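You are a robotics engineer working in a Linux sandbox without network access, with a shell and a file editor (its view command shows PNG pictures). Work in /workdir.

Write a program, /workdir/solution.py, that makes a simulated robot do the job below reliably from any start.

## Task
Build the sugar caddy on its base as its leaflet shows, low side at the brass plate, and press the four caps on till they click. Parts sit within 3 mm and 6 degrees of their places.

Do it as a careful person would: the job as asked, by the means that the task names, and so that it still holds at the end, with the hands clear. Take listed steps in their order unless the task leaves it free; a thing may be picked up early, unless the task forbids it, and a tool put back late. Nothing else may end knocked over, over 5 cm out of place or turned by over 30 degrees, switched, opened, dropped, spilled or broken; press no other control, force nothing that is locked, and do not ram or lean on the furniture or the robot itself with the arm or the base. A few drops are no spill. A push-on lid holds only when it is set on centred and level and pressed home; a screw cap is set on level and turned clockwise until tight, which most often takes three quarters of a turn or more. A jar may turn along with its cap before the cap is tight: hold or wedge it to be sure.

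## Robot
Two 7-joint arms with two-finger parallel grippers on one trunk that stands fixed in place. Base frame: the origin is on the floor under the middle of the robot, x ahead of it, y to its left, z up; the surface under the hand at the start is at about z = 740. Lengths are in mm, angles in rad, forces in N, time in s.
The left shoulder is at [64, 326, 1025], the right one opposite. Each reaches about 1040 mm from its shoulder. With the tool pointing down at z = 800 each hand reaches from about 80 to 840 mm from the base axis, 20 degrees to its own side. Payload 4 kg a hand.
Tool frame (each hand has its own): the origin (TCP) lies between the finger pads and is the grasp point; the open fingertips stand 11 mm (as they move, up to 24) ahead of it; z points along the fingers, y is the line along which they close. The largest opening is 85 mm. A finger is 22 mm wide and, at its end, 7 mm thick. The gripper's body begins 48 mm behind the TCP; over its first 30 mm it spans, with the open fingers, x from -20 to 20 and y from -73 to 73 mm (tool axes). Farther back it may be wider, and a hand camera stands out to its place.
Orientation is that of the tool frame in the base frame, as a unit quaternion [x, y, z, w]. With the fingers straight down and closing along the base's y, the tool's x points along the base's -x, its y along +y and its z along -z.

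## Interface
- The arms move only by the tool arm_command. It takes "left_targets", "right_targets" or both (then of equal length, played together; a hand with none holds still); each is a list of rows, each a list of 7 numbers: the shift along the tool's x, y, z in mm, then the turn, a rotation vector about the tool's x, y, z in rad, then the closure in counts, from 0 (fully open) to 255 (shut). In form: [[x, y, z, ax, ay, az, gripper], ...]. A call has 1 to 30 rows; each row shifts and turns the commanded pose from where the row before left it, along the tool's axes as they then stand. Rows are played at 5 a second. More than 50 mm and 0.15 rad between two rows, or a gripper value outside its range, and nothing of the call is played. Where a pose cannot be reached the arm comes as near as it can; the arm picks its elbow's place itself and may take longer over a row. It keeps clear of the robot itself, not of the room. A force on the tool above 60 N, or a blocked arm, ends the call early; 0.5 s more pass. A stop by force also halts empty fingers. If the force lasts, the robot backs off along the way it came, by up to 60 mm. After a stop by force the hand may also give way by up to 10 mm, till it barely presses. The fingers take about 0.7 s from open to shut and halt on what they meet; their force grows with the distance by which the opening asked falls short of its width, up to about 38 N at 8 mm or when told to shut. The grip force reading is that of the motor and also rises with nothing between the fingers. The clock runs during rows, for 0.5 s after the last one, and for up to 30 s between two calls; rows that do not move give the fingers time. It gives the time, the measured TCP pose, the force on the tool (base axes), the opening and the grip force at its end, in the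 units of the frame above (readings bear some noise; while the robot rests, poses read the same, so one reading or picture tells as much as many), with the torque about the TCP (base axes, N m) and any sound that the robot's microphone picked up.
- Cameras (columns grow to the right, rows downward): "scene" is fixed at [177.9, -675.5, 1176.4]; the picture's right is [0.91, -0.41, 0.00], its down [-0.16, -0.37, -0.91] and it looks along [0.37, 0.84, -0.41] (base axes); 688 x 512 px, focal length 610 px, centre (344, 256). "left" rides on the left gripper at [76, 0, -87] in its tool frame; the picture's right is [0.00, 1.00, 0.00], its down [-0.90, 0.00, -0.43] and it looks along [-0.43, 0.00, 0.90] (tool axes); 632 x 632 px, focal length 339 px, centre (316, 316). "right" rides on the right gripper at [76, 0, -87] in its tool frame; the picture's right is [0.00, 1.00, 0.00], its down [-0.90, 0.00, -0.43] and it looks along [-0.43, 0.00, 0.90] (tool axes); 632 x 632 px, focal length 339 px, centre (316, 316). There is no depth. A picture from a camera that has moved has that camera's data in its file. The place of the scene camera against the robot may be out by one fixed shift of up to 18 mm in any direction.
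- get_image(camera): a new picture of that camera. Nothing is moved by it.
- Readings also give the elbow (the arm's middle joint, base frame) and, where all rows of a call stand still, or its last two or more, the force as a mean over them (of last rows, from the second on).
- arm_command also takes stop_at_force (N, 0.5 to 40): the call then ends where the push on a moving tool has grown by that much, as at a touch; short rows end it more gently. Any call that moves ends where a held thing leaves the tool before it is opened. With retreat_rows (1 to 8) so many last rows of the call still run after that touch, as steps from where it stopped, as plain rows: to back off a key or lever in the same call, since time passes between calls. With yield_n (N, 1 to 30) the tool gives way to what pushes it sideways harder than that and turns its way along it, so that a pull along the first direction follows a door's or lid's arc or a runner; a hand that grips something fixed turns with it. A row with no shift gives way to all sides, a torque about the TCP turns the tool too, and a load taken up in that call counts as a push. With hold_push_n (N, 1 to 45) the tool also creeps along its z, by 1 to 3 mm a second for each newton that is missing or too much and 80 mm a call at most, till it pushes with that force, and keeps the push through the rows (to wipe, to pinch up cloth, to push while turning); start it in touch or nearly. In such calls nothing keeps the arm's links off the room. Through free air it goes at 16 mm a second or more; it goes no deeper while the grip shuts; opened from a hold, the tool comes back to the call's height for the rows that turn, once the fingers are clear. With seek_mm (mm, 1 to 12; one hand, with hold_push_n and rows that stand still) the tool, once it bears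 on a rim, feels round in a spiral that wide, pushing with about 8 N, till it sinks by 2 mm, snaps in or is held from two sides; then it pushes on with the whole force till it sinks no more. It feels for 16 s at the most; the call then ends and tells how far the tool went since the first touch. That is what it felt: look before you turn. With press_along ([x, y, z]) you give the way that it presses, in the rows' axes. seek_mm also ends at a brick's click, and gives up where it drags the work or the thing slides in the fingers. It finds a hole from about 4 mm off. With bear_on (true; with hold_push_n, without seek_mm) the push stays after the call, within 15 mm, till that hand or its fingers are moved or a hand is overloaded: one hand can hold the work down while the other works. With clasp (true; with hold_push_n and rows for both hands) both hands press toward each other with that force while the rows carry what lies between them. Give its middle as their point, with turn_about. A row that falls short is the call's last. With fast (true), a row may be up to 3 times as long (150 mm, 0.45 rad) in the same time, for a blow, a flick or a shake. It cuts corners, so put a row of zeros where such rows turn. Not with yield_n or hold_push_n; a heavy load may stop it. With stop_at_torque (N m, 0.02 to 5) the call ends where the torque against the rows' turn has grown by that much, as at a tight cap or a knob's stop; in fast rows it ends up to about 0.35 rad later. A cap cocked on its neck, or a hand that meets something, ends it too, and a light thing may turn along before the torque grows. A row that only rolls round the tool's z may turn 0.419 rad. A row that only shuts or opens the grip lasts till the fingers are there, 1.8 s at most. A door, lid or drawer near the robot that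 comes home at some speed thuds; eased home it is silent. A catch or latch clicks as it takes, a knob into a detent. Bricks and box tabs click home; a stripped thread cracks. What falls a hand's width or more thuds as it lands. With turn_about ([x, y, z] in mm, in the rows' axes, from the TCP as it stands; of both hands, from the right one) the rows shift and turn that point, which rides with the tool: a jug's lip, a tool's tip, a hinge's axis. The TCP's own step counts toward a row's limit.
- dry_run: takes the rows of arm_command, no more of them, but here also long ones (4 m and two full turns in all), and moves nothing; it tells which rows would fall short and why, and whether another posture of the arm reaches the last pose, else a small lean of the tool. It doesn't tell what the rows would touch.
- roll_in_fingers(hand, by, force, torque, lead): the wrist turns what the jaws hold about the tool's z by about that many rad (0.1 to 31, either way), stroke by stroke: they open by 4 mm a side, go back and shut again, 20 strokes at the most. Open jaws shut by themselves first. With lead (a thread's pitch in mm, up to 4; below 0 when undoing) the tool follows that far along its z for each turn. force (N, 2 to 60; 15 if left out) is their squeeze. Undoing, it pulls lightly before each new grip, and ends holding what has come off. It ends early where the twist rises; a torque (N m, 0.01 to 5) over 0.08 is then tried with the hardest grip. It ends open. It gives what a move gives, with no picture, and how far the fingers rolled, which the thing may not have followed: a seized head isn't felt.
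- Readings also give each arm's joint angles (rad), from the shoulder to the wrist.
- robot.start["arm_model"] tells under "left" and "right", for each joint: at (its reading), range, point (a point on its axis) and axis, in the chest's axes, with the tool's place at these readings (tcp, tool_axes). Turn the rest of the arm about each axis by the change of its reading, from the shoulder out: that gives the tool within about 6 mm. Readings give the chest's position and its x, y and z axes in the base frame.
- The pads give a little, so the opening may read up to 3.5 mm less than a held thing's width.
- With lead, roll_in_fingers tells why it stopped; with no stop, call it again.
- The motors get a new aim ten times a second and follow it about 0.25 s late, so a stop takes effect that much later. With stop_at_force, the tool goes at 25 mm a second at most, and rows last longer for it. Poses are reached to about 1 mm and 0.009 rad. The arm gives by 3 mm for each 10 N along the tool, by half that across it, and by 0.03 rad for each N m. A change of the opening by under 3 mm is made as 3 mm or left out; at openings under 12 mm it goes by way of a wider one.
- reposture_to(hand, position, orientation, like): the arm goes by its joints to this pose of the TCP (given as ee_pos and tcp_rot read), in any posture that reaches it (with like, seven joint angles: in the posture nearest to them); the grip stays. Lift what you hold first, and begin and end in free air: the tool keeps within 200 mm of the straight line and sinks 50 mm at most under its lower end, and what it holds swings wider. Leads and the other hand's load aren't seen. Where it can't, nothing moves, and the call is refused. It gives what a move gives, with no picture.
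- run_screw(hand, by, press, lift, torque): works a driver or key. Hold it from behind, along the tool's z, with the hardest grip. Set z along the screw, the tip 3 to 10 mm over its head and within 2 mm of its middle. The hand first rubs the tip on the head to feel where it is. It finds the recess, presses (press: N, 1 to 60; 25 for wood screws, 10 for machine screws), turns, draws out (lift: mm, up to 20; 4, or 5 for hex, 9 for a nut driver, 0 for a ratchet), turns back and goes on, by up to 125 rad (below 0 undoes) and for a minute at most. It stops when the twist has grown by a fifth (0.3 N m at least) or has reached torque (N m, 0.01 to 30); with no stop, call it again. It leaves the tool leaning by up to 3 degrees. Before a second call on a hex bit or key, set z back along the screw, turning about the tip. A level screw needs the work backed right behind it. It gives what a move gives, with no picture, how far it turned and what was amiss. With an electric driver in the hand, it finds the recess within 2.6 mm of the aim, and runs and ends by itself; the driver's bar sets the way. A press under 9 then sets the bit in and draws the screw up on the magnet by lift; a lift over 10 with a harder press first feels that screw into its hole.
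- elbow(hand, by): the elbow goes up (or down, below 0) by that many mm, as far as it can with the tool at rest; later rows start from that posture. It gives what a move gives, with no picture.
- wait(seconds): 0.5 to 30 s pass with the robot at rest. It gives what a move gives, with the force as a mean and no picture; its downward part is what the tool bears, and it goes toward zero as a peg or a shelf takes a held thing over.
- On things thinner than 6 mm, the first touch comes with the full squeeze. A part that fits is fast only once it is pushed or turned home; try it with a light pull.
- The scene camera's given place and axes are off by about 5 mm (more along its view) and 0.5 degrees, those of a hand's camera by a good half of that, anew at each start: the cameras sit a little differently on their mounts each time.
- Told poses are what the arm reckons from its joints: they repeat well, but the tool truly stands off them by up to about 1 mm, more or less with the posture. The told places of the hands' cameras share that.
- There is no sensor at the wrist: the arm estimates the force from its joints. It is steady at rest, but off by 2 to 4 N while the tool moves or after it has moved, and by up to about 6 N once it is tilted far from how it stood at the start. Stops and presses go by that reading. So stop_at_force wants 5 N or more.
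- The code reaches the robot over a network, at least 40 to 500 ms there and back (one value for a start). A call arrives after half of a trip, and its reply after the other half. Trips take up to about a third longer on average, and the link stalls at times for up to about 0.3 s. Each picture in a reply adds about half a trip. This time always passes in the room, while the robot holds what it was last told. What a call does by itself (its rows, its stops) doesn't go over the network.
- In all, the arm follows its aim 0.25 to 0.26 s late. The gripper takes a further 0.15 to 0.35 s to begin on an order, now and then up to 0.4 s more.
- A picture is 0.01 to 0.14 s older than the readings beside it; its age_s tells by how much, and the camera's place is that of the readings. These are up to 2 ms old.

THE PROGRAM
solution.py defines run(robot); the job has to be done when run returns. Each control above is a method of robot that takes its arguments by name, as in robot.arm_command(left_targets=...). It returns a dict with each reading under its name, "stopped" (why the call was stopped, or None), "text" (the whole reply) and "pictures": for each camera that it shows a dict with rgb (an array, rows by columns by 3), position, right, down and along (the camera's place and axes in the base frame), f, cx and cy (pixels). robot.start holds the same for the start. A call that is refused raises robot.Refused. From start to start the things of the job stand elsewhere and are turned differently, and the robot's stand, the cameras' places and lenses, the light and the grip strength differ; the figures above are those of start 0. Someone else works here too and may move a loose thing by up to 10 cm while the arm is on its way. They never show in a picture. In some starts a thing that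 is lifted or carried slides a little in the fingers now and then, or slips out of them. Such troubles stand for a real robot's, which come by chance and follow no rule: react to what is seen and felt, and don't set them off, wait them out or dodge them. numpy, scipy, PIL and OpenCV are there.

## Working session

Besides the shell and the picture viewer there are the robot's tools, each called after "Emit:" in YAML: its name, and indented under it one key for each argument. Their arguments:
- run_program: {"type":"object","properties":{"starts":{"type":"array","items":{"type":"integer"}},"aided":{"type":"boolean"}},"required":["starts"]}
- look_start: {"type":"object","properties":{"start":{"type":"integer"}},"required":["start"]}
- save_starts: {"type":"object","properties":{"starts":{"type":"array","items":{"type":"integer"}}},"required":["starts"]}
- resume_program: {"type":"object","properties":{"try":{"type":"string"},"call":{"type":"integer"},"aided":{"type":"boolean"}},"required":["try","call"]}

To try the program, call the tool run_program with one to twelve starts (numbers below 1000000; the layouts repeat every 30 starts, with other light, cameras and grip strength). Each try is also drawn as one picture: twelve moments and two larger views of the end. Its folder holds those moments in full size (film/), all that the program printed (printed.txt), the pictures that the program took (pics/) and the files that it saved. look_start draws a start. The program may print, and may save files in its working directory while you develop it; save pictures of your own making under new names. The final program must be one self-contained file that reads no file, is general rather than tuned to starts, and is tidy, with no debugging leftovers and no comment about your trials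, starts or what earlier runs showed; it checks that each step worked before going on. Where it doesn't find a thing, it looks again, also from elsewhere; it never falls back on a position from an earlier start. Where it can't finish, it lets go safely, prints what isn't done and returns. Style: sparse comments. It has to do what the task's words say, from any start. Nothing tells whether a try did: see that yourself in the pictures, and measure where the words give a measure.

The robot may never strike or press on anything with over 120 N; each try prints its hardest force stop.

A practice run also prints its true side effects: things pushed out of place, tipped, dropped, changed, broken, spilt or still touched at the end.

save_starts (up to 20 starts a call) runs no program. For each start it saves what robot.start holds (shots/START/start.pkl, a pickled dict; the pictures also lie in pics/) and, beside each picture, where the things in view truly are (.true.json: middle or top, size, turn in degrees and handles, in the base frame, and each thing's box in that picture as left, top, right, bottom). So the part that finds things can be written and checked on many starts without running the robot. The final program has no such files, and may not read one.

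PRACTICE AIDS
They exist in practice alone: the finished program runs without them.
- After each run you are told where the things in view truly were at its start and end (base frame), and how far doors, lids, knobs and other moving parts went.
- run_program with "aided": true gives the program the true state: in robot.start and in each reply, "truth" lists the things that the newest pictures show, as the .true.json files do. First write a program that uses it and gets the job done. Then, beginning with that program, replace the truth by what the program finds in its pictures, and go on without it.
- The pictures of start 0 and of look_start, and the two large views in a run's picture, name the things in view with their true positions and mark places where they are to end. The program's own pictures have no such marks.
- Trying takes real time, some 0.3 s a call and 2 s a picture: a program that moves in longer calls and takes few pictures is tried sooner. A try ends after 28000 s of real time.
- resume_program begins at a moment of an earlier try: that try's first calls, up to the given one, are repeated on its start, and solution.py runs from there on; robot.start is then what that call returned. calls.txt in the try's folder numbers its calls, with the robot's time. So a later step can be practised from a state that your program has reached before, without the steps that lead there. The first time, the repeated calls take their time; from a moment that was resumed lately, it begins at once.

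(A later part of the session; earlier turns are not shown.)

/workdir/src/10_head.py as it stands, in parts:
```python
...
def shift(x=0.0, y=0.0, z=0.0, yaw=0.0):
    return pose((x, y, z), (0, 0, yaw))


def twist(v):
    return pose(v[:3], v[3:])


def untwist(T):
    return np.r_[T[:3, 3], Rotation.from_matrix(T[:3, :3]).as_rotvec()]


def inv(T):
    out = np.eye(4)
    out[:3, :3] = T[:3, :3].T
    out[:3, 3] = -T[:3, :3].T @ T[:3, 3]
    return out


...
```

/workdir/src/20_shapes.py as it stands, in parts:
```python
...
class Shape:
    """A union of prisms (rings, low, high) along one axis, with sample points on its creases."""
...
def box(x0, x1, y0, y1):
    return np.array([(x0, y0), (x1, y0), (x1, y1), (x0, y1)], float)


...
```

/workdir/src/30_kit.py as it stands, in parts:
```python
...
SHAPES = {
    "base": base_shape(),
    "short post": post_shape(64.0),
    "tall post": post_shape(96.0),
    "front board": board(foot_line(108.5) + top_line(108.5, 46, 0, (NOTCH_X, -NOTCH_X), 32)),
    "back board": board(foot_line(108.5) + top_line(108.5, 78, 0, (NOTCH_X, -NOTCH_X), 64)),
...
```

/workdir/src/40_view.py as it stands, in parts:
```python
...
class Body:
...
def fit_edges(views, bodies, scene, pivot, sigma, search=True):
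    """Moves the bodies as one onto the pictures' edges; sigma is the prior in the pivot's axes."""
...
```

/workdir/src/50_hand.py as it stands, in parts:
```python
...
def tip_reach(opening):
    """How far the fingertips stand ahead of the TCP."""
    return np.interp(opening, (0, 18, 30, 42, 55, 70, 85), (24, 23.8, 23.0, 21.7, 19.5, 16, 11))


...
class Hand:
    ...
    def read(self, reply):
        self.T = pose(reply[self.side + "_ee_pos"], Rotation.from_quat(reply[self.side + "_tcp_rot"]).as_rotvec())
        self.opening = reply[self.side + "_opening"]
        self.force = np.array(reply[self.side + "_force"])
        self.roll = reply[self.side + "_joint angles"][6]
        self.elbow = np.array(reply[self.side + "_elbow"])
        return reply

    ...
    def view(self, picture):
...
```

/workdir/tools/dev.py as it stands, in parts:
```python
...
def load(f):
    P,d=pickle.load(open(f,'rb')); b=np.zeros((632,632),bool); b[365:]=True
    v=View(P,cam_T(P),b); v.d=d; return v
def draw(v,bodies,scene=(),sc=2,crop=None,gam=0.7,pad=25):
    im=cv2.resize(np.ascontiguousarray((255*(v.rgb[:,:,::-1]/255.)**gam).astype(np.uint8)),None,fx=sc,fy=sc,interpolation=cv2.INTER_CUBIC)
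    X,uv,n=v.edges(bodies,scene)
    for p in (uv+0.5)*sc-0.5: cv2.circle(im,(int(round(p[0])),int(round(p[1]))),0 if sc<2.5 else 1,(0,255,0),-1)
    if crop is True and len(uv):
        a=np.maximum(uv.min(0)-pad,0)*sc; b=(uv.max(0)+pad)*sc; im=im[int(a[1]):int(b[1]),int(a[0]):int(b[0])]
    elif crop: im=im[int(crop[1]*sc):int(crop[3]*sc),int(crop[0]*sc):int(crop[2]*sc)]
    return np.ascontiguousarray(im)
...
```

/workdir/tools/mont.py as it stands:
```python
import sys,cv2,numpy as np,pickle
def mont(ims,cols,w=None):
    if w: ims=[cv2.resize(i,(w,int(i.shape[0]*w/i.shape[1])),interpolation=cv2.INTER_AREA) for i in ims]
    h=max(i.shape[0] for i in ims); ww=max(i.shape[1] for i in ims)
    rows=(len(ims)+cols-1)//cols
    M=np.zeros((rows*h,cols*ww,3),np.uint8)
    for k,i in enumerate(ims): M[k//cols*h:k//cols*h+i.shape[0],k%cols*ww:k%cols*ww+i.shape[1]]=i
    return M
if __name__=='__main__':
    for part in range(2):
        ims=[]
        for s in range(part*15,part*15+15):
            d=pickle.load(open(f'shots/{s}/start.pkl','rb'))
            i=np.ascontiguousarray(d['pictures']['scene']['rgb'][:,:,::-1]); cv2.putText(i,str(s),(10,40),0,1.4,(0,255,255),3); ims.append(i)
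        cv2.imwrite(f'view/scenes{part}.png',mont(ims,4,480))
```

Emit:
run_program:
  starts: [0,3,7,16]
  aided: true

```text
start 0: the program ran to its end; ended at 60 s after 48 calls; force stops 0; side effects: none; picture: runs/008_start0/film.png
truly, at the start (base frame, mm): caddy base middle [500.0, 128.0, 750.0], turned -90.0 degrees; short post middle [333.0, 384.0, 776.0], turned 105.0 degrees; short post middle [339.0, -2.0, 776.0], turned 170.0 degrees; tall post middle [639.0, 220.0, 792.0], turned 18.0 degrees; tall post middle [326.0, 97.0, 792.0], turned -170.0 degrees; low front board middle [505.0, 512.0, 775.0], turned 0.0 degrees; tall back board middle [505.0, 416.0, 791.0], turned 0.0 degrees; long divider middle [505.0, 464.0, 777.0], turned 0.0 degrees; long divider middle [505.0, 368.0, 777.0], turned 0.0 degrees; sloped end board middle [560.0, -68.0, 790.0], turned 0.0 degrees; sloped end board middle [560.0, -164.0, 790.0], turned 0.0 degrees; sloped divider middle [560.0, -116.0, 791.0], turned 0.0 degrees; sloped divider middle [560.0, -212.0, 791.0], turned 0.0 degrees; brass post cap middle [391.0, -121.0, 747.0], turned -102.0 degrees; brass post cap middle [364.0, -247.0, 747.0], turned -174.0 degrees; brass post cap middle [410.0, -62.0, 747.0], turned -23.0 degrees
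truly, at the end (base frame, mm): caddy base middle [500.0, 128.0, 750.0], turned -90.0 degrees; short post middle [333.0, 384.0, 776.0], turned 105.0 degrees; short post middle [339.0, -2.0, 776.0], turned 170.0 degrees; tall post middle [639.0, 220.0, 792.0], turned 18.0 degrees; tall post middle [326.0, 97.0, 792.0], turned -170.0 degrees; low front board middle [505.0, 512.0, 775.0], turned 0.0 degrees; tall back board middle [505.0, 416.0, 791.0], turned 0.0 degrees; long divider middle [505.0, 464.0, 777.0], turned 0.0 degrees; long divider middle [505.0, 368.0, 777.0], turned 0.0 degrees; sloped end board middle [560.0, -68.0, 790.0], turned 0.0 degrees; sloped end board middle [560.0, -164.0, 790.0], turned 0.0 degrees; sloped divider middle [560.0, -116.0, 791.0], turned 0.0 degrees; sloped divider middle [560.0, -212.0, 791.0], turned 0.0 degrees; brass post cap middle [391.0, -121.0, 747.0], turned -102.0 degrees; brass post cap middle [364.0, -247.0, 747.0], turned -174.0 degrees; brass post cap middle [410.0, -62.0, 747.0], turned -23.0 degrees
left [ 420.  404. 1063.] turn 4.71 err [0.    0.1   0.1   0.    0.003 0.   ] q7 -1.44 pred -1.36 bend 1.35 pred 1.35 d 504 None 8.5
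right [ 420. -404. 1063.] turn -4.71 err [-0.2  0.4  0.6 -0.   0.  -0. ] q7 -1.31 pred -1.38 bend 1.35 pred 1.35 d 505 None 17.3
left [ 480.  164. 1063.] turn 0.00 err [-0.7   -0.2   -0.6   -0.     0.003  0.003] q7 -2.23 pred -1.94 bend 1.46 pred 1.41 d 566 None 19.8
  no reach 0.002828846768148985
  no reach -6.280356460411437
left [290. 106. 923.] turn 0.00 err [-1.960e-01  1.100e+00 -1.459e+00  0.000e+00 -8.000e-03 -1.000e-03] q7 -3.06 pred -2.51 bend 1.18 pred 0.99 d 405 None 22.9
left [500. 116. 963.] turn -0.00 err [-1.034 -0.4    0.74   0.003  0.    -0.003] q7 -2.65 pred -2.15 bend 1.51 pred 1.26 d 562 None 25.2
left [488. 128. 963.] turn -1.57 err [ 0.88  -0.5    0.119  0.002  0.002  0.006] q7 -1.33 pred -0.53 bend 1.45 pred 0.94 d 491 None 28.8
left [500. 140. 963.] turn -1.56 err [ 0.559  0.1   -0.435  0.002  0.004 -0.003] q7 0.26 pred 1.34 bend 1.70 pred 1.07 d 519 None 32.4
left [ 330.  540. 1060.] turn 2.17 err [-5.26e-01 -1.17e-01 -1.20e+00  6.00e-03  2.00e-03 -1.00e-03] q7 -0.83 pred 0.08 bend 1.68 pred 1.33 d 485 None 37.5
right [ 480. -164. 1063.] turn 0.00 err [-0.7   -0.2   -0.3    0.     0.003 -0.003] q7 -1.90 pred -1.96 bend 1.42 pred 1.42 d 571 None 39.9
right [ 400.   76. 1063.] turn -0.00 err [ 0.     0.    -0.6   -0.001 -0.004  0.001] q7 -2.40 pred -2.45 bend 1.53 pred 1.53 d 637 None 42.5
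right [290. 150. 923.] turn 0.00 err [ 0.623 -0.3    0.485  0.004 -0.001  0.   ] q7 -2.69 pred -2.75 bend 1.34 pred 1.36 d 614 None 44.9
right [500. 140. 963.] turn -0.00 err [ 0.509 -0.5    0.569 -0.003  0.003 -0.003] q7 -2.38 pred -2.42 bend 1.81 pred 1.83 d 724 None 47.2
right [488. 128. 963.] turn 1.57 err [-0.915 -1.2   -0.051 -0.     0.002 -0.   ] q7 -0.97 pred -0.91 bend 1.29 pred 1.28 d 647 None 50.9
right [500. 116. 963.] turn 1.57 err [ 0.203  0.7   -0.084  0.001  0.004  0.003] q7 0.61 pred 0.85 bend 1.29 pred 1.27 d 645 None 54.5
right [ 330. -540. 1060.] turn -2.17 err [-9.34e-01  7.60e-01 -2.30e+00 -2.00e-03  1.00e-03  1.00e-03] q7 0.08 pred 0.05 bend 1.34 pred 1.33 d 483 None 59.6

start 3: the program ran to its end; ended at 79 s after 47 calls; force stops 0; side effects: none; picture: runs/008_start3/film.png
truly, at the start (base frame, mm): caddy base middle [604.0, 86.0, 750.0], turned -85.0 degrees; short post middle [480.0, -154.0, 776.0], turned 60.0 degrees; short post middle [392.0, -273.0, 776.0], turned -29.0 degrees; tall post middle [397.0, 244.0, 792.0], turned 46.0 degrees; tall post middle [357.0, -58.0, 792.0], turned 105.0 degrees; low front board middle [555.0, 412.0, 775.0], turned 0.0 degrees; tall back board middle [555.0, 316.0, 791.0], turned 0.0 degrees; long divider middle [555.0, 364.0, 777.0], turned 0.0 degrees; long divider middle [555.0, 268.0, 777.0], turned 0.0 degrees; sloped end board middle [610.0, -168.0, 790.0], turned 0.0 degrees; sloped end board middle [610.0, -264.0, 790.0], turned 0.0 degrees; sloped divider middle [610.0, -216.0, 791.0], turned 0.0 degrees; sloped divider middle [610.0, -312.0, 791.0], turned 0.0 degrees; brass post cap middle [413.0, -160.0, 747.0], turned 172.0 degrees; brass post cap middle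 [452.0, -266.0, 747.0], turned 92.0 degrees; brass post cap middle [553.0, -125.0, 747.0], turned -40.0 degrees
truly, at the end (base frame, mm): caddy base middle [604.0, 86.0, 750.0], turned -85.0 degrees; short post middle [480.0, -154.0, 776.0], turned 60.0 degrees; short post middle [392.0, -273.0, 776.0], turned -29.0 degrees; tall post middle [397.0, 244.0, 792.0], turned 46.0 degrees; tall post middle [357.0, -58.0, 792.0], turned 105.0 degrees; low front board middle [555.0, 412.0, 775.0], turned 0.0 degrees; tall back board middle [555.0, 316.0, 791.0], turned 0.0 degrees; long divider middle [555.0, 364.0, 777.0], turned 0.0 degrees; long divider middle [555.0, 268.0, 777.0], turned 0.0 degrees; sloped end board middle [610.0, -168.0, 790.0], turned 0.0 degrees; sloped end board middle [610.0, -264.0, 790.0], turned 0.0 degrees; sloped divider middle [610.0, -216.0, 791.0], turned 0.0 degrees; sloped divider middle [610.0, -312.0, 791.0], turned 0.0 degrees; brass post cap middle [413.0, -160.0, 747.0], turned 172.0 degrees; brass post cap middle [452.0, -266.0, 747.0], turned 92.0 degrees; brass post cap middle [553.0, -125.0, 747.0], turned -40.0 degrees
left [ 420.  404. 1063.] turn 4.71 err [ 0.    -0.1   -0.1   -0.003  0.     0.003] q7 -1.35 pred -1.38 bend 1.35 pred 1.35 d 505 None 9.6
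right [ 420. -404. 1063.] turn -4.71 err [ 0.3    0.3   -0.1   -0.    -0.003  0.003] q7 -1.34 pred -1.38 bend 1.35 pred 1.35 d 505 None 19.7
left [ 480.  164. 1063.] turn 0.00 err [-0.3    1.5    0.2    0.006  0.     0.   ] q7 -1.97 pred -1.96 bend 1.42 pred 1.42 d 572 None 23.6
left [ 400.  -76. 1063.] turn 0.00 err [-0.8    0.     0.1   -0.003  0.    -0.003] q7 -2.51 pred -2.45 bend 1.53 pred 1.53 d 637 None 27.2
left [394.  64. 923.] turn -0.00 err [ 1.701 -0.5    0.041  0.003  0.003  0.003] q7 -2.44 pred -2.39 bend 1.12 pred 1.11 d 504 None 31.0
left [604.  74. 963.] turn 0.00 err [ 0.781  0.4    0.104 -0.004 -0.001 -0.   ] q7 -2.12 pred -2.10 bend 1.51 pred 1.53 d 671 None 34.6
left [592.  86. 963.] turn -1.57 err [ 0.322  0.5   -0.875  0.    -0.004 -0.006] q7 -0.72 pred -0.50 bend 1.18 pred 1.12 d 598 None 39.5
left [604.  98. 963.] turn -1.58 err [0.272 0.1   0.128 0.007 0.004 0.003] q7 0.85 pred 1.27 bend 1.34 pred 1.28 d 626 None 44.5
left [ 330.  540. 1060.] turn 2.17 err [ 9.73e-01 -1.82e-01 -2.50e+00  8.00e-03  2.00e-03  1.00e-03] q7 0.01 pred 0.05 bend 1.34 pred 1.33 d 483 None 50.9
right [ 480. -164. 1063.] turn 0.00 err [-1.2e+00  5.0e-01  1.2e+00 -1.0e-03  1.0e-03 -7.0e-03] q7 -1.95 pred -1.96 bend 1.42 pred 1.42 d 572 None 53.9
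right [ 400.   76. 1063.] turn -0.01 err [ 0.     0.     0.9   -0.     0.006  0.006] q7 -2.48 pred -2.45 bend 1.53 pred 1.54 d 637 None 57.5
right [394. 108. 923.] turn 0.01 err [ 5.600e-02 -9.000e-01 -1.118e+00  1.000e-03 -4.000e-03  0.000e+00] q7 -2.58 pred -2.56 bend 1.37 pred 1.38 d 627 None 61.0
  no reach -0.00010306658064695995
  no reach 6.283082240598939
right [592.  86. 963.] turn 1.57 err [-0.07  -0.1    0.38  -0.001  0.    -0.008] q7 -0.84 pred -0.73 bend 1.42 pred 1.40 d 688 None 66.8
right [604.  74. 963.] turn 1.56 err [-0.084  0.5    0.479  0.001 -0.001  0.006] q7 0.76 pred 0.99 bend 1.51 pred 1.47 d 698 None 71.7
right [ 330. -540. 1060.] turn -2.17 err [ 1.78e-01  9.69e-01  1.70e+00  5.00e-03 -6.00e-03  1.00e-03] q7 0.05 pred 0.05 bend 1.33 pred 1.33 d 483 None 78.8

start 7: the program ran to its end; ended at 69 s after 48 calls; force stops 0; side effects: none; picture: runs/008_start7/film.png
truly, at the start (base frame, mm): caddy base middle [573.0, 77.0, 750.0], turned 79.0 degrees; short post middle [450.0, 272.0, 776.0], turned -26.0 degrees; short post middle [399.0, 65.0, 776.0], turned 69.0 degrees; tall post middle [366.0, 184.0, 792.0], turned 179.0 degrees; tall post middle [417.0, 212.0, 792.0], turned -76.0 degrees; low front board middle [555.0, 462.0, 775.0], turned 0.0 degrees; tall back board middle [555.0, 366.0, 791.0], turned 0.0 degrees; long divider middle [555.0, 414.0, 777.0], turned 0.0 degrees; long divider middle [555.0, 318.0, 777.0], turned 0.0 degrees; sloped end board middle [610.0, -118.0, 790.0], turned 0.0 degrees; sloped end board middle [610.0, -214.0, 790.0], turned 0.0 degrees; sloped divider middle [610.0, -166.0, 791.0], turned 0.0 degrees; sloped divider middle [610.0, -262.0, 791.0], turned 0.0 degrees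; brass post cap middle [483.0, -132.0, 747.0], turned -166.0 degrees; brass post cap middle [375.0, -200.0, 747.0], turned 38.0 degrees; brass post cap middle [420.0, -131.0, 747.0], turned 155.0 degrees
truly, at the end (base frame, mm): caddy base middle [573.0, 77.0, 750.0], turned 79.0 degrees; short post middle [450.0, 272.0, 776.0], turned -26.0 degrees; short post middle [399.0, 65.0, 776.0], turned 69.0 degrees; tall post middle [366.0, 184.0, 792.0], turned 179.0 degrees; tall post middle [417.0, 212.0, 792.0], turned -76.0 degrees; low front board middle [555.0, 462.0, 775.0], turned 0.0 degrees; tall back board middle [555.0, 366.0, 791.0], turned 0.0 degrees; long divider middle [555.0, 414.0, 777.0], turned 0.0 degrees; long divider middle [555.0, 318.0, 777.0], turned 0.0 degrees; sloped end board middle [610.0, -118.0, 790.0], turned 0.0 degrees; sloped end board middle [610.0, -214.0, 790.0], turned 0.0 degrees; sloped divider middle [610.0, -166.0, 791.0], turned 0.0 degrees; sloped divider middle [610.0, -262.0, 791.0], turned 0.0 degrees; brass post cap middle [483.0, -132.0, 747.0], turned -166.0 degrees; brass post cap middle [375.0, -200.0, 747.0], turned 38.0 degrees; brass post cap middle [420.0, -131.0, 747.0], turned 155.0 degrees
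left [ 420.  404. 1063.] turn 4.71 err [ 0.     0.     0.4   -0.     0.003 -0.003] q7 -1.40 pred -1.38 bend 1.35 pred 1.35 d 507 None 8.8
right [ 420. -404. 1063.] turn -4.71 err [ 0.6   -0.3    0.1   -0.    -0.003  0.003] q7 -1.35 pred -1.38 bend 1.35 pred 1.35 d 505 None 18.0
left [ 480.  164. 1063.] turn -0.00 err [ 1.0e-01 -8.0e-01 -1.1e+00  1.0e-03 -4.0e-03 -3.0e-03] q7 -2.06 pred -1.95 bend 1.43 pred 1.42 d 573 None 20.8
left [ 400.  -76. 1063.] turn -0.00 err [ 0.2   -1.3    0.4    0.003 -0.     0.006] q7 -2.60 pred -2.45 bend 1.55 pred 1.54 d 638 None 23.7
left [363.  55. 923.] turn 0.01 err [ 1.048e+00  6.000e-01  3.470e-01 -1.000e-03  1.000e-03 -2.000e-03] q7 -2.62 pred -2.45 bend 1.12 pred 1.10 d 491 None 26.8
left [573.  65. 963.] turn -0.00 err [-0.885 -0.3   -0.249  0.     0.    -0.003] q7 -2.26 pred -2.14 bend 1.49 pred 1.47 d 652 None 29.5
left [561.  77. 963.] turn -1.57 err [ 0.332  0.    -0.267  0.002  0.002  0.004] q7 -0.89 pred -0.55 bend 1.19 pred 1.09 d 579 None 33.5
left [573.  89. 963.] turn -1.57 err [-0.055  0.1    0.281  0.002  0.004 -0.003] q7 0.67 pred 1.25 bend 1.37 pred 1.22 d 604 None 37.6
left [ 330.  540. 1060.] turn 2.17 err [ 1.603  0.491 -1.9   -0.     0.     0.003] q7 -0.09 pred 0.05 bend 1.35 pred 1.33 d 485 None 43.1
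right [ 480. -164. 1063.] turn 0.00 err [-1.     1.6    1.1   -0.003  0.    -0.007] q7 -1.97 pred -1.96 bend 1.41 pred 1.42 d 572 None 45.7
right [ 400.   76. 1063.] turn -0.01 err [-0.3   -1.     0.4    0.003  0.003  0.001] q7 -2.51 pred -2.45 bend 1.53 pred 1.53 d 637 None 48.6
right [363.  99. 923.] turn 0.00 err [ 0.302 -0.1   -0.069  0.001  0.004  0.006] q7 -2.68 pred -2.60 bend 1.33 pred 1.33 d 604 None 51.5
right [573.  89. 963.] turn 0.01 err [-0.836 -0.5    0.77   0.002 -0.001 -0.001] q7 -2.27 pred -2.27 bend 1.98 pred 2.01 d 738 None 54.8
right [561.  77. 963.] turn 1.57 err [ 0.239 -0.2   -0.989  0.004  0.    -0.004] q7 -0.90 pred -0.76 bend 1.33 pred 1.31 d 661 None 58.9
right [573.  65. 963.] turn 1.57 err [-0.693 -0.1    0.488 -0.002 -0.001  0.003] q7 0.68 pred 0.99 bend 1.41 pred 1.36 d 669 None 63.0
right [ 330. -540. 1060.] turn -2.17 err [ 1.334e+00  1.780e-01 -7.000e-01  0.000e+00 -6.000e-03 -1.000e-03] q7 0.04 pred 0.05 bend 1.34 pred 1.33 d 483 None 68.5

start 16: the program ran to its end; ended at 58 s after 47 calls; force stops 0; side effects: none; picture: runs/008_start16/film.png
truly, at the start (base frame, mm): caddy base middle [431.0, -80.0, 750.0], turned -92.0 degrees; short post middle [249.0, -122.0, 776.0], turned 148.0 degrees; short post middle [264.0, 75.0, 776.0], turned -15.0 degrees; tall post middle [286.0, -175.0, 792.0], turned 159.0 degrees; tall post middle [209.0, -191.0, 792.0], turned 179.0 degrees; low front board middle [405.0, 312.0, 775.0], turned 0.0 degrees; tall back board middle [405.0, 216.0, 791.0], turned 0.0 degrees; long divider middle [405.0, 264.0, 777.0], turned 0.0 degrees; long divider middle [405.0, 168.0, 777.0], turned 0.0 degrees; sloped end board middle [460.0, -268.0, 790.0], turned 0.0 degrees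; sloped end board middle [460.0, -364.0, 790.0], turned 0.0 degrees; sloped divider middle [460.0, -316.0, 791.0], turned 0.0 degrees; sloped divider middle [460.0, -412.0, 791.0], turned 0.0 degrees; brass post cap middle [247.0, -249.0, 747.0], turned -82.0 degrees; brass post cap middle [255.0, -450.0, 747.0], turned 72.0 degrees; brass post cap middle [322.0, -269.0, 747.0], turned -93.0 degrees
truly, at the end (base frame, mm): caddy base middle [431.0, -80.0, 750.0], turned -92.0 degrees; short post middle [249.0, -122.0, 776.0], turned 148.0 degrees; short post middle [264.0, 75.0, 776.0], turned -15.0 degrees; tall post middle [286.0, -175.0, 792.0], turned 159.0 degrees; tall post middle [209.0, -191.0, 792.0], turned 179.0 degrees; low front board middle [405.0, 312.0, 775.0], turned 0.0 degrees; tall back board middle [405.0, 216.0, 791.0], turned 0.0 degrees; long divider middle [405.0, 264.0, 777.0], turned 0.0 degrees; long divider middle [405.0, 168.0, 777.0], turned 0.0 degrees; sloped end board middle [460.0, -268.0, 790.0], turned 0.0 degrees; sloped end board middle [460.0, -364.0, 790.0], turned 0.0 degrees; sloped divider middle [460.0, -316.0, 791.0], turned 0.0 degrees; sloped divider middle [460.0, -412.0, 791.0], turned 0.0 degrees; brass post cap middle [247.0, -249.0, 747.0], turned -82.0 degrees; brass post cap middle [255.0, -450.0, 747.0], turned 72.0 degrees; brass post cap middle [322.0, -269.0, 747.0], turned -93.0 degrees
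left [ 420.  404. 1063.] turn 4.71 err [-0.4   -0.2    0.1   -0.     0.003 -0.003] q7 -1.28 pred -1.38 bend 1.35 pred 1.35 d 504 None 8.5
right [ 420. -404. 1063.] turn 1.57 err [ 0.1    0.5   -0.1   -0.     0.003 -0.   ] q7 -1.25 pred -1.38 bend 1.36 pred 1.35 d 504 None 12.1
left [ 480.  164. 1063.] turn -0.00 err [-0.6   -0.6   -0.3   -0.     0.     0.003] q7 -1.83 pred -1.96 bend 1.42 pred 1.41 d 570 None 14.8
left [ 400.  -76. 1063.] turn 0.00 err [ 0.8   -0.1   -1.    -0.003  0.     0.003] q7 -2.34 pred -2.45 bend 1.54 pred 1.53 d 636 None 17.4
left [ 221. -102.  923.] turn 0.00 err [-0.573 -0.3   -0.303  0.006 -0.003 -0.004] q7 -2.73 pred -2.84 bend 1.22 pred 1.22 d 548 None 20.3
left [431. -92. 963.] turn -0.00 err [-0.429  0.6   -0.584 -0.001  0.001 -0.003] q7 -2.38 pred -2.49 bend 1.49 pred 1.50 d 648 None 22.7
left [419. -80. 963.] turn -1.57 err [-0.247  0.4   -0.456 -0.002  0.004  0.002] q7 -1.01 pred -0.98 bend 1.12 pred 1.12 d 573 None 26.3
left [431. -68. 963.] turn -1.57 err [-0.405 -0.2   -0.075 -0.002 -0.001  0.006] q7 0.59 pred 0.85 bend 1.11 pred 1.09 d 568 None 30.0
left [ 330.  540. 1060.] turn 2.18 err [-1.85  -0.66   1.     0.003 -0.003 -0.003] q7 0.08 pred 0.05 bend 1.33 pred 1.33 d 482 None 35.2
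right [ 480. -164. 1063.] turn 0.00 err [-2.0e-01 -1.3e+00 -2.0e-01  1.0e-03 -1.0e-03  1.0e-03] q7 -1.79 pred -1.96 bend 1.43 pred 1.42 d 570 None 37.7
right [ 400.   76. 1063.] turn 0.00 err [-0.3    0.7   -0.6    0.001 -0.001  0.003] q7 -2.31 pred -2.45 bend 1.54 pred 1.53 d 636 None 40.3
right [221. -58. 923.] turn 0.00 err [ 1.009e+00  0.000e+00 -6.400e-02 -1.000e-03  1.000e-03 -3.000e-03] q7 -2.58 pred -2.73 bend 1.01 pred 1.02 d 415 None 43.1
right [431. -68. 963.] turn -0.00 err [-0.109 -0.6   -0.03  -0.003  0.    -0.003] q7 -2.11 pred -2.32 bend 1.25 pred 1.25 d 543 None 45.4
right [419. -80. 963.] turn 1.57 err [-0.118  0.    -0.638 -0.     0.     0.002] q7 -0.71 pred -0.75 bend 0.93 pred 0.94 d 470 None 49.0
right [431. -92. 963.] turn 1.57 err [-0.001 -0.3    0.593  0.003  0.    -0.003] q7 1.07 pred 1.16 bend 0.99 pred 1.00 d 484 None 52.7
right [ 330. -540. 1060.] turn -2.17 err [-1.620e+00  1.351e+00  1.200e+00  2.000e-03 -1.000e-03  6.000e-03] q7 0.10 pred 0.05 bend 1.33 pred 1.33 d 482 None 57.7
```

```bash
cd /workdir; cat >> tools/dev.py <<'E'
class FakeRobot:
    class Refused(Exception): pass
    def __init__(s,n): s.start=pickle.load(open(f'/workdir/shots/{n%30}/start.pkl','rb'))
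def truth(n):
    T={}
    for c in ('scene','left','right'):
        for t in json.load(open(f'/workdir/shots/{n%30}/pics/000_{c}.true.json'))['things']: T[(t['name'],tuple(t['centre']))]=t
    return list(T.values())
NAMES={'caddy base':'base','low front board':'front board','tall back board':'back board','sloped end board':'end board','brass post cap':'cap'}
def true_bodies(n):
    out=[]
    for t in truth(n):
        k=NAMES.get(t['name'],t['name'])
        if k in SHAPES: out.append(Body(k,SHAPES[k],shift(*t['centre'][:2],t['foot_top_z'][k=='base'],np.radians(t['yaw']))))
    return out
def survey(run,n):
    r=FakeRobot(n); H={s:Hand(r,s) for s in('left','right')}; V=[]
    for tag,side,P,T,op in pickle.load(open(f'/workdir/runs/{run}_start{n}/survey.pkl','rb')):
        H[side].opening=op; v=H[side].view(P); v.tag,v.side,v.read_T=tag,side,T; V.append(v)
    return V
E
cat > /tmp/t6.py <<'E'
exec(open('tools/dev.py').read())
for s in range(30):
    r=FakeRobot(s); o=[]
    for side in('left','right'):
        h=Hand(r,side); o.append(np.array(r.start[side+'_joint angles']).round(1))
    if min(o[0][1],o[1][1])<0 or max(abs(o[0][4]),abs(o[1][4]))>0.7: print(s,*o)
ims=[]
for n,k in((3,[0,2,4]),(7,[3,4,11])):
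    V=survey('008',n)
    for i in k:
        v=V[i]; im=draw(v,true_bodies(n),sc=1); im[v.blocked&~ndimage.binary_erosion(v.blocked)]=(0,0,255); ims.append(im[:480])
cv2.imwrite('view/a.png',mont(ims,3))
E
python3 /tmp/t6.py
```

```text
0 [ 2.4 -0.8  1.4  1.6  0.8  1.7  2.2] [ 0.1  0.6 -0.5  1.3  0.3  1.3  2.5]
```

View /workdir/view/a.png

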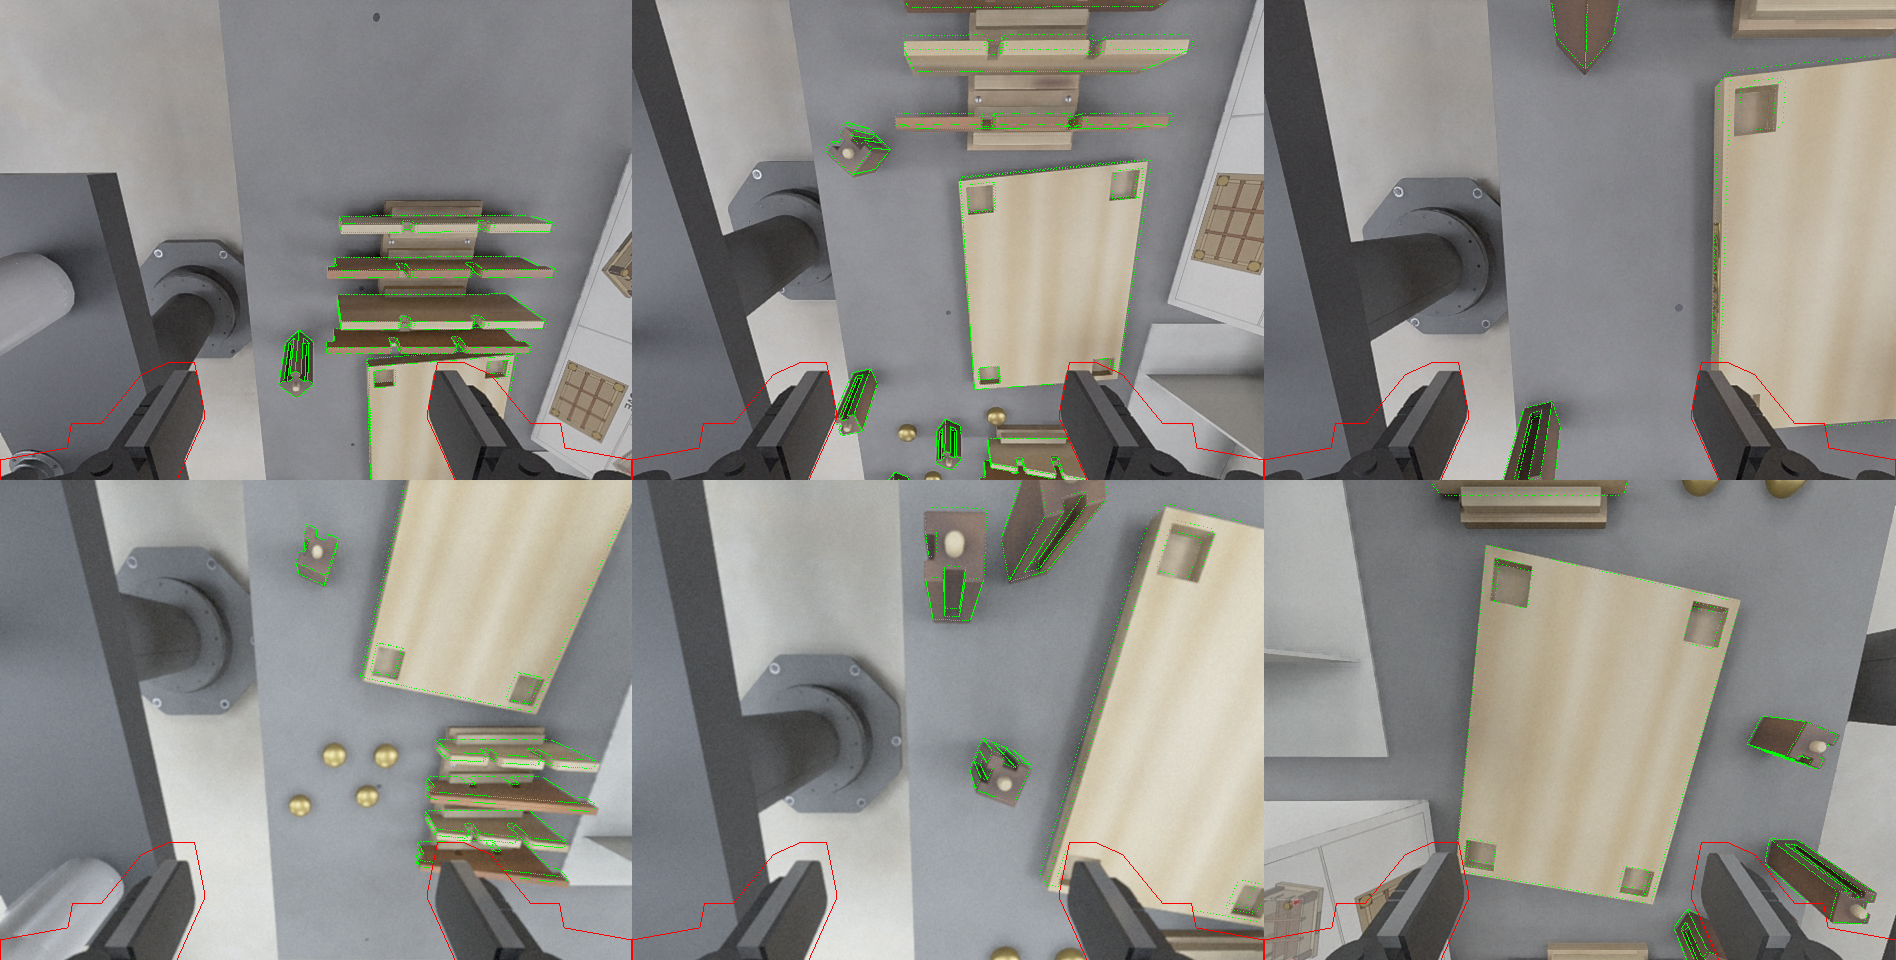

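```bash
cd /workdir; cat > /tmp/t7.py <<'E'
exec(open('tools/dev.py').read())
def pads(op):
    y,z=op/2,tip_reach(op)
    return Shape([([box(-11,11,a,b)],z-37,z) for a,b in((y,y+6.7),(-y-6.7,-y))],step=1.5)
ims=[]
for n in (0,3,7,16):
  V=survey('008',n)
  for side in('left','right'):
   for mode in (0,1):
    obs=[]
    for v in V:
        if v.side!=side: continue
        B=true_bodies(n)
        for g,names in enumerate((('base',),('front board','back board','long divider'),('end board','sloped divider'))):
            G=[b for b in B if b.name in names]
            f=fit_edges([v],G,B,G[0].T.copy(),[3,3,3,.007,.007,.015])
            f=fit_edges([v],G,B,G[0].T.copy(),[5,5,5,.02,.02,.02],False)
            if f.count>150 and f.support>.6:
                told=v.told.copy()
                if mode: told[:3,3]+=v.read_T[:3,3]-v.tool[:3,3]
                C=np.linalg.inv(f.info/ (0.5**2*8)+np.diag([1e-4]*3+[1]*3))+np.diag([.4,.4,.4,.001,.001,.001])**2
                obs.append((g,told,inv(v.T)@G[0].T,np.linalg.inv(np.linalg.cholesky(C)),[b for b in true_bodies(n) if b.name in names][0].T))
    def res(x,raw=False):
        out=[]
        for g,told,M,W,T0 in obs:
            T=T0@shift(x[7+3*g],x[8+3*g],x[6],x[9+3*g])
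            e=untwist(inv(T)@told@twist(x[:6])@M); out.append(e if raw else W@e)
        return np.array(out) if raw else np.r_[np.concatenate(out),x[:3]/3,x[3:6]/.005,x[6]/3,x[7:]/100]
    s=least_squares(res,np.zeros(16),loss='soft_l1',x_scale=[1,1,1,.003,.003,.003,1]+[1,1,.003]*3)
    sd=np.sqrt(np.diag(np.linalg.inv(s.jac.T@s.jac)))
    print(n,side,mode,len(obs),'cost %.1f'%s.cost,'lens',s.x[:3].round(2),(s.x[3:6]*1000).round(1),'z %.2f'%s.x[6],'sd',sd[:3].round(2),(sd[3:6]*1000).round(1),'rack',s.x[10:12].round(2),s.x[13:15].round(2))
    if mode==0:
        o=[]
        for v in V:
          if v.side==side and v.tag=='c':
            v.T=v.told@twist(s.x[:6]); v.blocked[:]=False
            b=Body('p',pads(85.2),v.tool.copy()); f=fit_edges([v],[b],[],b.T.copy(),[1.5,1.5,1.5,1e-4,1e-4,1e-4]); o.append(f.move[:3])
        print('     pads',np.array(o).round(2).tolist(),round(f.support,2)); 
        if side=='left': ims.append(draw(v:=[u for u in V if u.side==side and u.tag=='c'][-1],[b],sc=4,crop=(60,360,215,490)))
cv2.imwrite('view/a.png',mont(ims[:3],3))
E
python3 /tmp/t7.py
```

```text
0 left 0 14 cost 16.9 lens [ 1.22 -1.16 -1.17] [-3.   3.9 -0.6] z -2.43 sd [0.43 0.66 1.74] [0.8 1.1 1.6] rack [-0.85  0.43] [0.58 0.32]
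     pads [[-0.19, -0.17, 1.79], [-0.24, -0.2, 1.92], [-0.14, -0.18, 1.8]] 0.73
0 left 1 12 cost 16.4 lens [ 1.43 -0.98 -2.18] [-3.2  3.4 -0.3] z -1.28 sd [0.49 0.72 1.87] [0.8 1.2 1.6] rack [0.04 0.58] [1.14 0.45]
0 right 0 15 cost 21.3 lens [ 2.13  0.24 -2.97] [ 3.5 -4.4  1.4] z -0.90 sd [0.41 0.69 1.82] [0.8 1.  1. ] rack [ 0.29 -1.16] [-0.83 -0.58]
     pads [[-0.26, 0.1, 0.31], [-0.33, 0.08, 0.34], [-0.28, 0.08, 0.29]] 0.78
0 right 1 13 cost 18.4 lens [ 2.19  0.31 -3.38] [ 3.4 -4.8  0.9] z -0.69 sd [0.48 0.7  1.86] [0.8 1.1 1. ] rack [-0.39 -0.9 ] [-1.21 -0.15]
3 left 0 14 cost 15.0 lens [ 0.41 -0.25 -3.72] [ 2.2 -2.5  1. ] z -1.35 sd [0.34 0.66 1.85] [0.7 0.9 1.1] rack [-0.59  0.25] [-0.57  0.13]
     pads [[-0.58, 0.01, 0.58], [-0.57, 0.01, 0.61], [-0.57, -0.0, 0.61]] 0.77
3 left 1 14 cost 22.1 lens [ 0.16  0.35 -6.28] [ 2.4 -2.   1.7] z 1.26 sd [0.38 0.7  1.98] [0.8 0.9 1.2] rack [-0.33  0.04] [-0.43 -0.15]
3 right 0 14 cost 22.1 lens [0.66 2.   0.7 ] [ 2.1  2.8 -0.5] z -1.86 sd [0.41 0.7  1.88] [0.7 1.  1. ] rack [-1.19  0.15] [-1.27  0.25]
     pads [[-0.43, 0.48, 1.35], [-0.39, 0.47, 1.31]] 0.8
3 right 1 14 cost 24.8 lens [ 0.55  2.18 -0.19] [ 2.3  2.6 -0.4] z -1.06 sd [0.4  0.68 1.8 ] [0.8 1.  1.1] rack [-0.45  0.39] [-0.51  0.6 ]
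7 left 0 14 cost 29.6 lens [ 0.52 -1.38  1.71] [ 7.2 -3.4 -2.1] z 0.69 sd [0.41 0.62 1.69] [0.8 1.  1.1] rack [-1.02  0.78] [-0.63  1.2 ]
     pads [[0.1, -0.08, -1.64], [0.07, -0.05, -1.47], [0.11, -0.06, -1.55]] 0.76
7 left 1 15 cost 25.6 lens [ 0.36 -1.46  2.42] [ 7.8 -2.7 -0.5] z 0.22 sd [0.39 0.65 1.71] [0.8 0.9 1. ] rack [0.38 0.27] [0.05 0.11]
7 right 0 14 cost 16.9 lens [-1.16  0.76  1.45] [ 3.8 -0.3  0.7] z 0.76 sd [0.39 0.6  1.64] [0.8 0.9 1. ] rack [ 0.39 -0.6 ] [ 0.42 -0.55]
     pads [[-0.44, -0.3, -0.98], [-0.53, -0.32, -0.95], [-0.46, -0.32, -1.01]] 0.83
7 right 1 13 cost 17.3 lens [-1.23  0.86  0.07] [ 3.4 -0.3 -0.2] z 1.85 sd [0.4  0.63 1.69] [0.8 0.9 1. ] rack [-0.1  0.4] [0.37 0.14]
16 left 0 14 cost 53.0 lens [ 0.42  1.7  -4.69] [ 1.  -1.4  0.5] z -4.74 sd [0.41 0.79 2.35] [0.9 0.9 1. ] rack [-0.8  -0.78] [ 0.06 -0.62]
     pads [[-0.3, 0.26, 3.0], [-0.32, 0.25, 3.18], [-0.33, 0.26, 3.13]] 0.79
16 left 1 12 cost 13.7 lens [ 0.35  2.36 -5.84] [ 0.7 -1.3  0.5] z -2.29 sd [0.43 0.78 2.23] [0.8 1.  1. ] rack [-0.13 -0.33] [ 0.76 -0.04]
16 right 0 14 cost 16.6 lens [ 3.79 -1.26  0.89] [  1.7   2.8 -12.4] z -0.33 sd [0.42 0.63 1.59] [0.7 1.  1. ] rack [-0.17 -0.43] [ 0.34 -0.21]
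     pads [[-0.29, 0.05, 0.55], [-0.37, 0.07, 0.61], [-0.29, 0.05, 0.5]] 0.83
16 right 1 14 cost 16.0 lens [ 3.77 -1.14  0.48] [  2.    3.  -12.3] z -0.17 sd [0.4  0.6  1.55] [0.7 1.  1. ] rack [-0.67  0.07] [-0.17  0.3 ]
```

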